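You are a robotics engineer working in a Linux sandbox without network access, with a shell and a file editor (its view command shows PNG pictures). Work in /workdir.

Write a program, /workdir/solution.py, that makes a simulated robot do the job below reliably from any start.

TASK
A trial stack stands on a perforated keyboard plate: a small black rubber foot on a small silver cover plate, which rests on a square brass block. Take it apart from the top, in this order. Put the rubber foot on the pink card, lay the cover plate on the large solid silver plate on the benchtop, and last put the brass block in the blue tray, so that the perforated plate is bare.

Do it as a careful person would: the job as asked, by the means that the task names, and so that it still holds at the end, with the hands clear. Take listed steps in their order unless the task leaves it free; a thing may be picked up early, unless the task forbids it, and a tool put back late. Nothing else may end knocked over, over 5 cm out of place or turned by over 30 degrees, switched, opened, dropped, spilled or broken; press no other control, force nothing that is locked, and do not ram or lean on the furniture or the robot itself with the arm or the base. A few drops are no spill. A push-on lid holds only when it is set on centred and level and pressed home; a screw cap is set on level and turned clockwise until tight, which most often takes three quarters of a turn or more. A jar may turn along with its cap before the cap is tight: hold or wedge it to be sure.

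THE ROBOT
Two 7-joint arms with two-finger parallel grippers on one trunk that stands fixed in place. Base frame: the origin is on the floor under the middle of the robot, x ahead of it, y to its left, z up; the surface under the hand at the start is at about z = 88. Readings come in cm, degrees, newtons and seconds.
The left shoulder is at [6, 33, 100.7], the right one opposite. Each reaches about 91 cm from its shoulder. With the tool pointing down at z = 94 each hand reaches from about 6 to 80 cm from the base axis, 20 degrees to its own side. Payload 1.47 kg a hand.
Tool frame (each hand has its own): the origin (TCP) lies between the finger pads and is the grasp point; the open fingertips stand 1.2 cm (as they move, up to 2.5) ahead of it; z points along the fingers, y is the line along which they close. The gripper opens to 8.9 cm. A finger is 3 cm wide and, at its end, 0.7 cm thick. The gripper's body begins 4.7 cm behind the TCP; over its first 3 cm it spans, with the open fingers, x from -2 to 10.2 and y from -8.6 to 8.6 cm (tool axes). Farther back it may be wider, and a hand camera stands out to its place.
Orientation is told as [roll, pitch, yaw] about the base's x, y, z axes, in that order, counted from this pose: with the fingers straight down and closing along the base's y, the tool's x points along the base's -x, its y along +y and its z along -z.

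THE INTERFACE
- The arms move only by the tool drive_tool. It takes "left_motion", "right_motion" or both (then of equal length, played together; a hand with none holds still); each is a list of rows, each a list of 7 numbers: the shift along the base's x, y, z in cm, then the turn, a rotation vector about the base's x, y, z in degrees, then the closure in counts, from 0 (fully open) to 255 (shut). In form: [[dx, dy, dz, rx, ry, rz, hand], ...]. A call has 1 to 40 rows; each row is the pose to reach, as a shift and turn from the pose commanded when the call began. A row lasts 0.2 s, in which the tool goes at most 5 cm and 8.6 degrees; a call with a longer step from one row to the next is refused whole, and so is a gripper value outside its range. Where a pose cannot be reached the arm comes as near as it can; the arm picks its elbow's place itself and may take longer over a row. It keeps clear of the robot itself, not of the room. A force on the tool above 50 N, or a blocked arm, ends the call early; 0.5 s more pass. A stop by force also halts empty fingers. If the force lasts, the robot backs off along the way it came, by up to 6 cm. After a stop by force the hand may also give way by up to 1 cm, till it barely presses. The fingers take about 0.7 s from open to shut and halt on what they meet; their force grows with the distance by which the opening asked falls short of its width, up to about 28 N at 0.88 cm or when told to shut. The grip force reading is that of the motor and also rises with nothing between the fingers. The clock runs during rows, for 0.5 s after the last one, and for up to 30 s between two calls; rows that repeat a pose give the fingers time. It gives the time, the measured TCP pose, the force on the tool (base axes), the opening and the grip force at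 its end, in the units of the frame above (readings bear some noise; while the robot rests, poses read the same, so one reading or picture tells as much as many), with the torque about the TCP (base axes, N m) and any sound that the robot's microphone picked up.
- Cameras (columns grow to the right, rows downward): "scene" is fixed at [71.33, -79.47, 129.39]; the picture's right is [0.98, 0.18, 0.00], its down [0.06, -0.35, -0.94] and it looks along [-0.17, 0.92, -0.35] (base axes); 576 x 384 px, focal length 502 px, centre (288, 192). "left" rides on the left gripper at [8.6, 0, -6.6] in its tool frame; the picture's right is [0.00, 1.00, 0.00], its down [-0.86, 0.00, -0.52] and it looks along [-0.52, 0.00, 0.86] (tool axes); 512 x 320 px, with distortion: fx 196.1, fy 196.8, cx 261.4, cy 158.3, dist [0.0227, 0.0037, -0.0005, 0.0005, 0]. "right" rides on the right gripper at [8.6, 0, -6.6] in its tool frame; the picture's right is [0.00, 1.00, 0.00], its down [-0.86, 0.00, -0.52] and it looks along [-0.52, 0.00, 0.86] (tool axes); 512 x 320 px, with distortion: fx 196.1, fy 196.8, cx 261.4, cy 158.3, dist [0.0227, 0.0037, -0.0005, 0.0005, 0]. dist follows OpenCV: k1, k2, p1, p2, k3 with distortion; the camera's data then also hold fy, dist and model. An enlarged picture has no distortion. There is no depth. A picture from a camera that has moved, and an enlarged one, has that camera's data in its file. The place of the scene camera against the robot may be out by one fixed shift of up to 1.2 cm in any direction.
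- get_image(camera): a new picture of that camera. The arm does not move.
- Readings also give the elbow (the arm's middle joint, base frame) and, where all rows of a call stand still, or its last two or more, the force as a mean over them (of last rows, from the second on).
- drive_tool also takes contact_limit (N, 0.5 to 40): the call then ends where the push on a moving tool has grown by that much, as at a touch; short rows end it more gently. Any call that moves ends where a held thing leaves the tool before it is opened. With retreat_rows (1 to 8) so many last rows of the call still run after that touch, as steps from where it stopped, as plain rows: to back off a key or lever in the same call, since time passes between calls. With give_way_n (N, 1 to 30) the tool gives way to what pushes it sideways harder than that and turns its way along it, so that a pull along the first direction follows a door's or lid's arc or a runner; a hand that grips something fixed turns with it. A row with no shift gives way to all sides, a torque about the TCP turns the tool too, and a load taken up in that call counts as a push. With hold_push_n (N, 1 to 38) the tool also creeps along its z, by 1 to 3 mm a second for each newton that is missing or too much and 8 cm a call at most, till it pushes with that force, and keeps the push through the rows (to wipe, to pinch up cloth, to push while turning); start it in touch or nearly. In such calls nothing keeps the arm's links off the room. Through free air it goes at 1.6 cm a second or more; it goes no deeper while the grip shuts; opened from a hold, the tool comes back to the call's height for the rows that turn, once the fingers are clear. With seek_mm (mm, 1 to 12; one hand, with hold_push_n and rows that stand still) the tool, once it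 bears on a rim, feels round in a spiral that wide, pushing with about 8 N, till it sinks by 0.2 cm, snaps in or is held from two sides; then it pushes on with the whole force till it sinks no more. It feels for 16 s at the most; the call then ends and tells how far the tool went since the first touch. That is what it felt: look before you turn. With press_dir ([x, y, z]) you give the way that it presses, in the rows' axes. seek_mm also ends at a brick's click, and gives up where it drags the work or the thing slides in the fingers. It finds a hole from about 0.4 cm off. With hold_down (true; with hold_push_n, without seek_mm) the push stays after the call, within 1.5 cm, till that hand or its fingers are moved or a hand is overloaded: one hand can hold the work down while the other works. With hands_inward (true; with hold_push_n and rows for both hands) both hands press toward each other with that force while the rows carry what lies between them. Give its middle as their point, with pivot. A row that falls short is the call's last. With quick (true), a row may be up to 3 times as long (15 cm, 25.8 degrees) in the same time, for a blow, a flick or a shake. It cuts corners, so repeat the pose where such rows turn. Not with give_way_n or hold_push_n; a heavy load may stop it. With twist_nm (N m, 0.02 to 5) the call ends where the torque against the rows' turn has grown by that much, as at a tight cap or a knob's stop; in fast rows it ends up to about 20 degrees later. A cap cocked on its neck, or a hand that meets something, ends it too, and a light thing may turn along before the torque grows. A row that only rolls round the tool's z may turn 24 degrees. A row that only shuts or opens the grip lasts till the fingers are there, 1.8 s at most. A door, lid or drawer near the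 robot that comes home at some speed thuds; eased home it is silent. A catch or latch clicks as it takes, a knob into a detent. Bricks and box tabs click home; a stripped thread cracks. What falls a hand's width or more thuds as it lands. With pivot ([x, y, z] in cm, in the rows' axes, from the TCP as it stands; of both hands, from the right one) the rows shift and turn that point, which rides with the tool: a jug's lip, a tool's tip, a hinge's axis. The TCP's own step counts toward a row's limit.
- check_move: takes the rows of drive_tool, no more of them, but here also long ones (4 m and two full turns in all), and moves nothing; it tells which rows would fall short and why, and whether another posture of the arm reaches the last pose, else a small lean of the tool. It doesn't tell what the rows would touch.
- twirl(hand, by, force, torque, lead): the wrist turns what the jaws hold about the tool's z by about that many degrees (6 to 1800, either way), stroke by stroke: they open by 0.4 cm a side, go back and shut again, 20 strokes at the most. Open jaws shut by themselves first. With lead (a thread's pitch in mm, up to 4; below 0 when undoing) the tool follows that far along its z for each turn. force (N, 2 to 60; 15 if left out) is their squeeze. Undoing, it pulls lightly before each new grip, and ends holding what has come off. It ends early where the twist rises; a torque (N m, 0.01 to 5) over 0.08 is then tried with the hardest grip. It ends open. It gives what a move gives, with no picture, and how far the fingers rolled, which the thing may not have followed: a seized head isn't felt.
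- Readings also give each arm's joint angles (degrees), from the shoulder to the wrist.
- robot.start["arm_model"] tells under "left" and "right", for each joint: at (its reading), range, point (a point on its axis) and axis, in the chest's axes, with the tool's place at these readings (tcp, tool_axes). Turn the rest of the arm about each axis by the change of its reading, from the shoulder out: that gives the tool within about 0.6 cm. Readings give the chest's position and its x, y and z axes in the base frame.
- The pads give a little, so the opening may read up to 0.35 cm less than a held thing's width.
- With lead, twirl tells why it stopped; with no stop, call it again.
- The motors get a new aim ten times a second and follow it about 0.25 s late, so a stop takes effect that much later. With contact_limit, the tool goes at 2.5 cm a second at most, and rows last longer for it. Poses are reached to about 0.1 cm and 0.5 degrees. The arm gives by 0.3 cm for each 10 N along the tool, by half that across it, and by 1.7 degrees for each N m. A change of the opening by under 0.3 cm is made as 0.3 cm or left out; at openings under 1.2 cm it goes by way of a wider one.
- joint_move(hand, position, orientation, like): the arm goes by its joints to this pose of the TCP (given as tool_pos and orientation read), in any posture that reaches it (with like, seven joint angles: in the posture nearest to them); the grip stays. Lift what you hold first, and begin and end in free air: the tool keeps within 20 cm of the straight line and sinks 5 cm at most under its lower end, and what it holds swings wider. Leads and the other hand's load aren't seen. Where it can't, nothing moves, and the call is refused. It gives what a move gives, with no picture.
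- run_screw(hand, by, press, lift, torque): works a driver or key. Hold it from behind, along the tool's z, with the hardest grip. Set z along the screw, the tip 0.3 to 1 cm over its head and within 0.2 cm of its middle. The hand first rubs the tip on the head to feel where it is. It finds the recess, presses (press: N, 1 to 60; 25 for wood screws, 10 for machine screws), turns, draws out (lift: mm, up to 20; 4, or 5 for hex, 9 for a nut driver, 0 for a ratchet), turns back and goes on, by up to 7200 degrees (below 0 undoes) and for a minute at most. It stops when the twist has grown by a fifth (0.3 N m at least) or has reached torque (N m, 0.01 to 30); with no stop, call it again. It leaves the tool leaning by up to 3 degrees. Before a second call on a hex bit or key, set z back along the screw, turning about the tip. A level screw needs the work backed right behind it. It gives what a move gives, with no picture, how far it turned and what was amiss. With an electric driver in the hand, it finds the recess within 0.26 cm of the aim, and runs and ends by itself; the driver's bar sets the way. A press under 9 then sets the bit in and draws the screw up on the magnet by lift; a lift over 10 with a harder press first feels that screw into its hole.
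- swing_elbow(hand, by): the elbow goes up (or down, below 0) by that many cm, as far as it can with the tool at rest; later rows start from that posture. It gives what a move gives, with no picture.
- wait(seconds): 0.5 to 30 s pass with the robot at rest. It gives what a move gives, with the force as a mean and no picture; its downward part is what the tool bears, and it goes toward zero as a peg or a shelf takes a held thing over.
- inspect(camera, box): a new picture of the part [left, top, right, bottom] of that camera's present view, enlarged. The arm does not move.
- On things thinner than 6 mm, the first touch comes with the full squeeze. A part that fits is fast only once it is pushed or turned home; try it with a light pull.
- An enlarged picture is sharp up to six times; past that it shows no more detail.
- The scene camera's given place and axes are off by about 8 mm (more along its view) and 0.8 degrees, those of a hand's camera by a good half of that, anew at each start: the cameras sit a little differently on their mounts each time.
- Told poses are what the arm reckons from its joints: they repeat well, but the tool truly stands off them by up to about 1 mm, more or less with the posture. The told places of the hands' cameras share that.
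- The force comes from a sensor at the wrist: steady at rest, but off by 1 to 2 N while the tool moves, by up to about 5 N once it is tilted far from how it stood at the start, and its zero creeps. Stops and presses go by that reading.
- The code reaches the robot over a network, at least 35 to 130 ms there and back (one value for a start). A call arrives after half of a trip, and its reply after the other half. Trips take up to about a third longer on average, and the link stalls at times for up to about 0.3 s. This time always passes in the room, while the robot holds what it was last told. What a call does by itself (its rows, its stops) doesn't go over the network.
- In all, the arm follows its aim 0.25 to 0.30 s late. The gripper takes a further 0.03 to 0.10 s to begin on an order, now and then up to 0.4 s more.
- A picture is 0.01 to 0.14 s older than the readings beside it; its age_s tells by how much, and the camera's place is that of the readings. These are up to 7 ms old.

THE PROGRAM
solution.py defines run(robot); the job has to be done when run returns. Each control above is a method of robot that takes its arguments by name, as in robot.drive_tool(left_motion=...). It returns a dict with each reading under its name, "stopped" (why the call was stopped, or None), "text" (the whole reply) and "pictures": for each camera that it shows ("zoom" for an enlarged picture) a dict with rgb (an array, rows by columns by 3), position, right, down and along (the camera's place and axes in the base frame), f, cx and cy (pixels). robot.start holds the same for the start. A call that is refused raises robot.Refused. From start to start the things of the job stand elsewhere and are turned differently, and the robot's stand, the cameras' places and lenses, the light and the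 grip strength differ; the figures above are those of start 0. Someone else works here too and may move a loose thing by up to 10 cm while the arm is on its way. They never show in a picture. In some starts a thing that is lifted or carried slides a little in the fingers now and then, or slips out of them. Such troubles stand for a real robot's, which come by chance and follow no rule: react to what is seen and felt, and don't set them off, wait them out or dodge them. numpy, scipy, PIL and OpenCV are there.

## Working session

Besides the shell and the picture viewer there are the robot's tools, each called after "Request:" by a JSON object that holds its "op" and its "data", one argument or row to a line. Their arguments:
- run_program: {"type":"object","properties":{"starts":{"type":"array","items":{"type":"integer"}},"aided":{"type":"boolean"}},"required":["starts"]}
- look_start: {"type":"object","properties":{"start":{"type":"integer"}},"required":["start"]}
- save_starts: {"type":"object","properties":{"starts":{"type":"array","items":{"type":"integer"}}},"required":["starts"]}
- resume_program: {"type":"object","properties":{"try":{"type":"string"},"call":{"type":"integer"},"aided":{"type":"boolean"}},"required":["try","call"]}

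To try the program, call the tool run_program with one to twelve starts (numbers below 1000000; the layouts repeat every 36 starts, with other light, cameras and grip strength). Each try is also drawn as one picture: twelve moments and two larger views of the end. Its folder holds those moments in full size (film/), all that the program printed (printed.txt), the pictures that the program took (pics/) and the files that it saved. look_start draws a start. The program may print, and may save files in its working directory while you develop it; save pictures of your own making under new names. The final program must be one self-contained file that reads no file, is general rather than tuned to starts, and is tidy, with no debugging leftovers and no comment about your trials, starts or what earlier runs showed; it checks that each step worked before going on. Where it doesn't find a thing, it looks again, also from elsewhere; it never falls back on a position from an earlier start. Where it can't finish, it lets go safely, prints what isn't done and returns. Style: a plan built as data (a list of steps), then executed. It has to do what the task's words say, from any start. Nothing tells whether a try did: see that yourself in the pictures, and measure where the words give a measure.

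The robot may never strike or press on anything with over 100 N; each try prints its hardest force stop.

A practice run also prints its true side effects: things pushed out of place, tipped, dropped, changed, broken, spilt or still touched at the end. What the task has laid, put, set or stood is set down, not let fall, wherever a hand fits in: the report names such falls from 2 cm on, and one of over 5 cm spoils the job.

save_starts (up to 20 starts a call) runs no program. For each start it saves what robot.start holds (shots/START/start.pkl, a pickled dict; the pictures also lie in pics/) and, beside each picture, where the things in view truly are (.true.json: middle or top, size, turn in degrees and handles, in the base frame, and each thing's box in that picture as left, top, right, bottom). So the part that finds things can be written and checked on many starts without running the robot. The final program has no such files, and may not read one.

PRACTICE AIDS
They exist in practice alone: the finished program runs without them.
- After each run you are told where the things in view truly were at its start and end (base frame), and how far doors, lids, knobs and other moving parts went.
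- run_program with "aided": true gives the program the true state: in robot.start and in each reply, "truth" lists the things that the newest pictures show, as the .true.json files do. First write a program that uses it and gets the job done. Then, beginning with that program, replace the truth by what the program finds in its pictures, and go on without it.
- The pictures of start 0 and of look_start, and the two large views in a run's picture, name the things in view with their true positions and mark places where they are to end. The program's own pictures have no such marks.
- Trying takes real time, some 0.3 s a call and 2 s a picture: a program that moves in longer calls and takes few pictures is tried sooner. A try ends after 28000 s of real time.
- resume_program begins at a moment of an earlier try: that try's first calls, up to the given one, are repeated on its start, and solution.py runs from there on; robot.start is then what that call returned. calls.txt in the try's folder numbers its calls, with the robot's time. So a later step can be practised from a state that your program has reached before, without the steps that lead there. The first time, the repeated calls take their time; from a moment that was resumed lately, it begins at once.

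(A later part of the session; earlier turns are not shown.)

View /workdir/runs/034_start247/film.png

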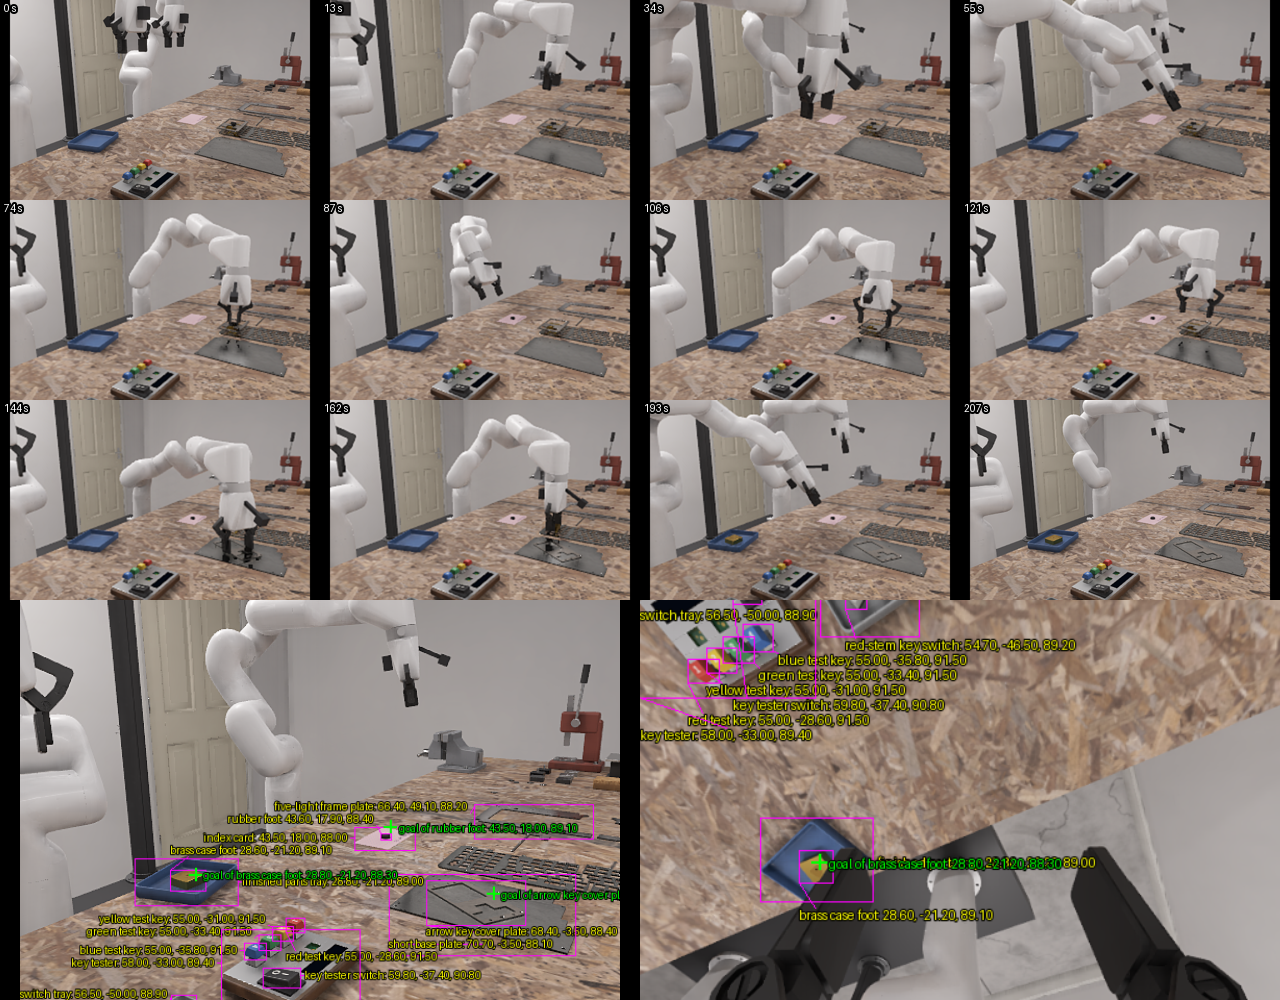

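```bash
cd /workdir && python3 - <<'EOF'
import glob,os
from PIL import Image, ImageDraw
def pic_at(d,t):
    L=[l.split() for l in open(d+'/calls.txt') if l[0].isdigit()]
    shots=[l for l in L if l[3] in('get_image','inspect')]
    pics=[p for p in sorted(glob.glob(d+'/pics/*.png')) if not os.path.basename(p).startswith('000')]
    assert len(shots)==len(pics),(len(shots),len(pics))
    i=min(range(len(shots)),key=lambda i:abs(float(shots[i][1])-t))
    return Image.open(pics[i]).convert('RGB')
items=[('032_start216',148.1),('032_start219',155.1),('033_start237',180.9),('033_start238',158.9),('033_start239',87.7),('034_start247',114.5)]
W=Image.new('RGB',(512*3,320*2))
for k,(d,t) in enumerate(items):
    im=pic_at('runs/'+d,t); ImageDraw.Draw(im).text((5,5),f'{d} {t}s',fill='yellow'); W.paste(im,(512*(k%3),320*(k//3)))
W.save('/tmp/after_slips.png')
EOF
```

```text
(no output)
```

View /tmp/after_slips.png

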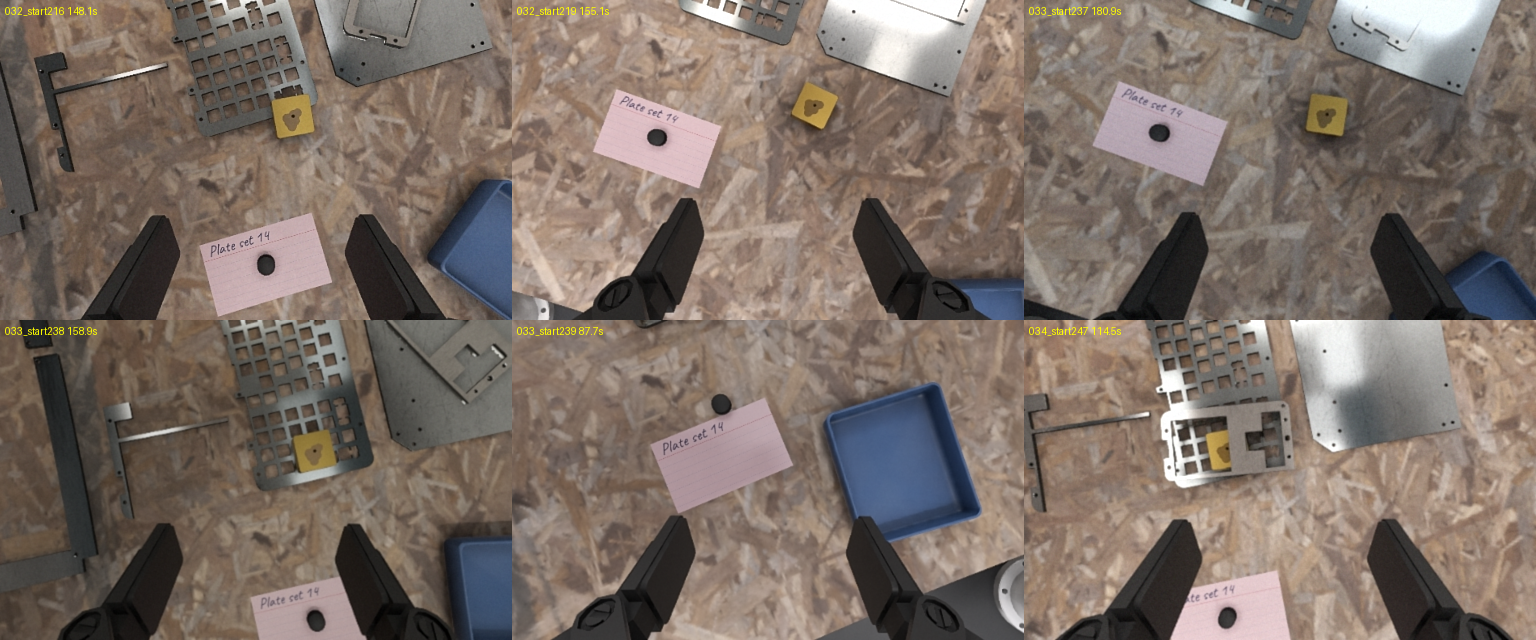

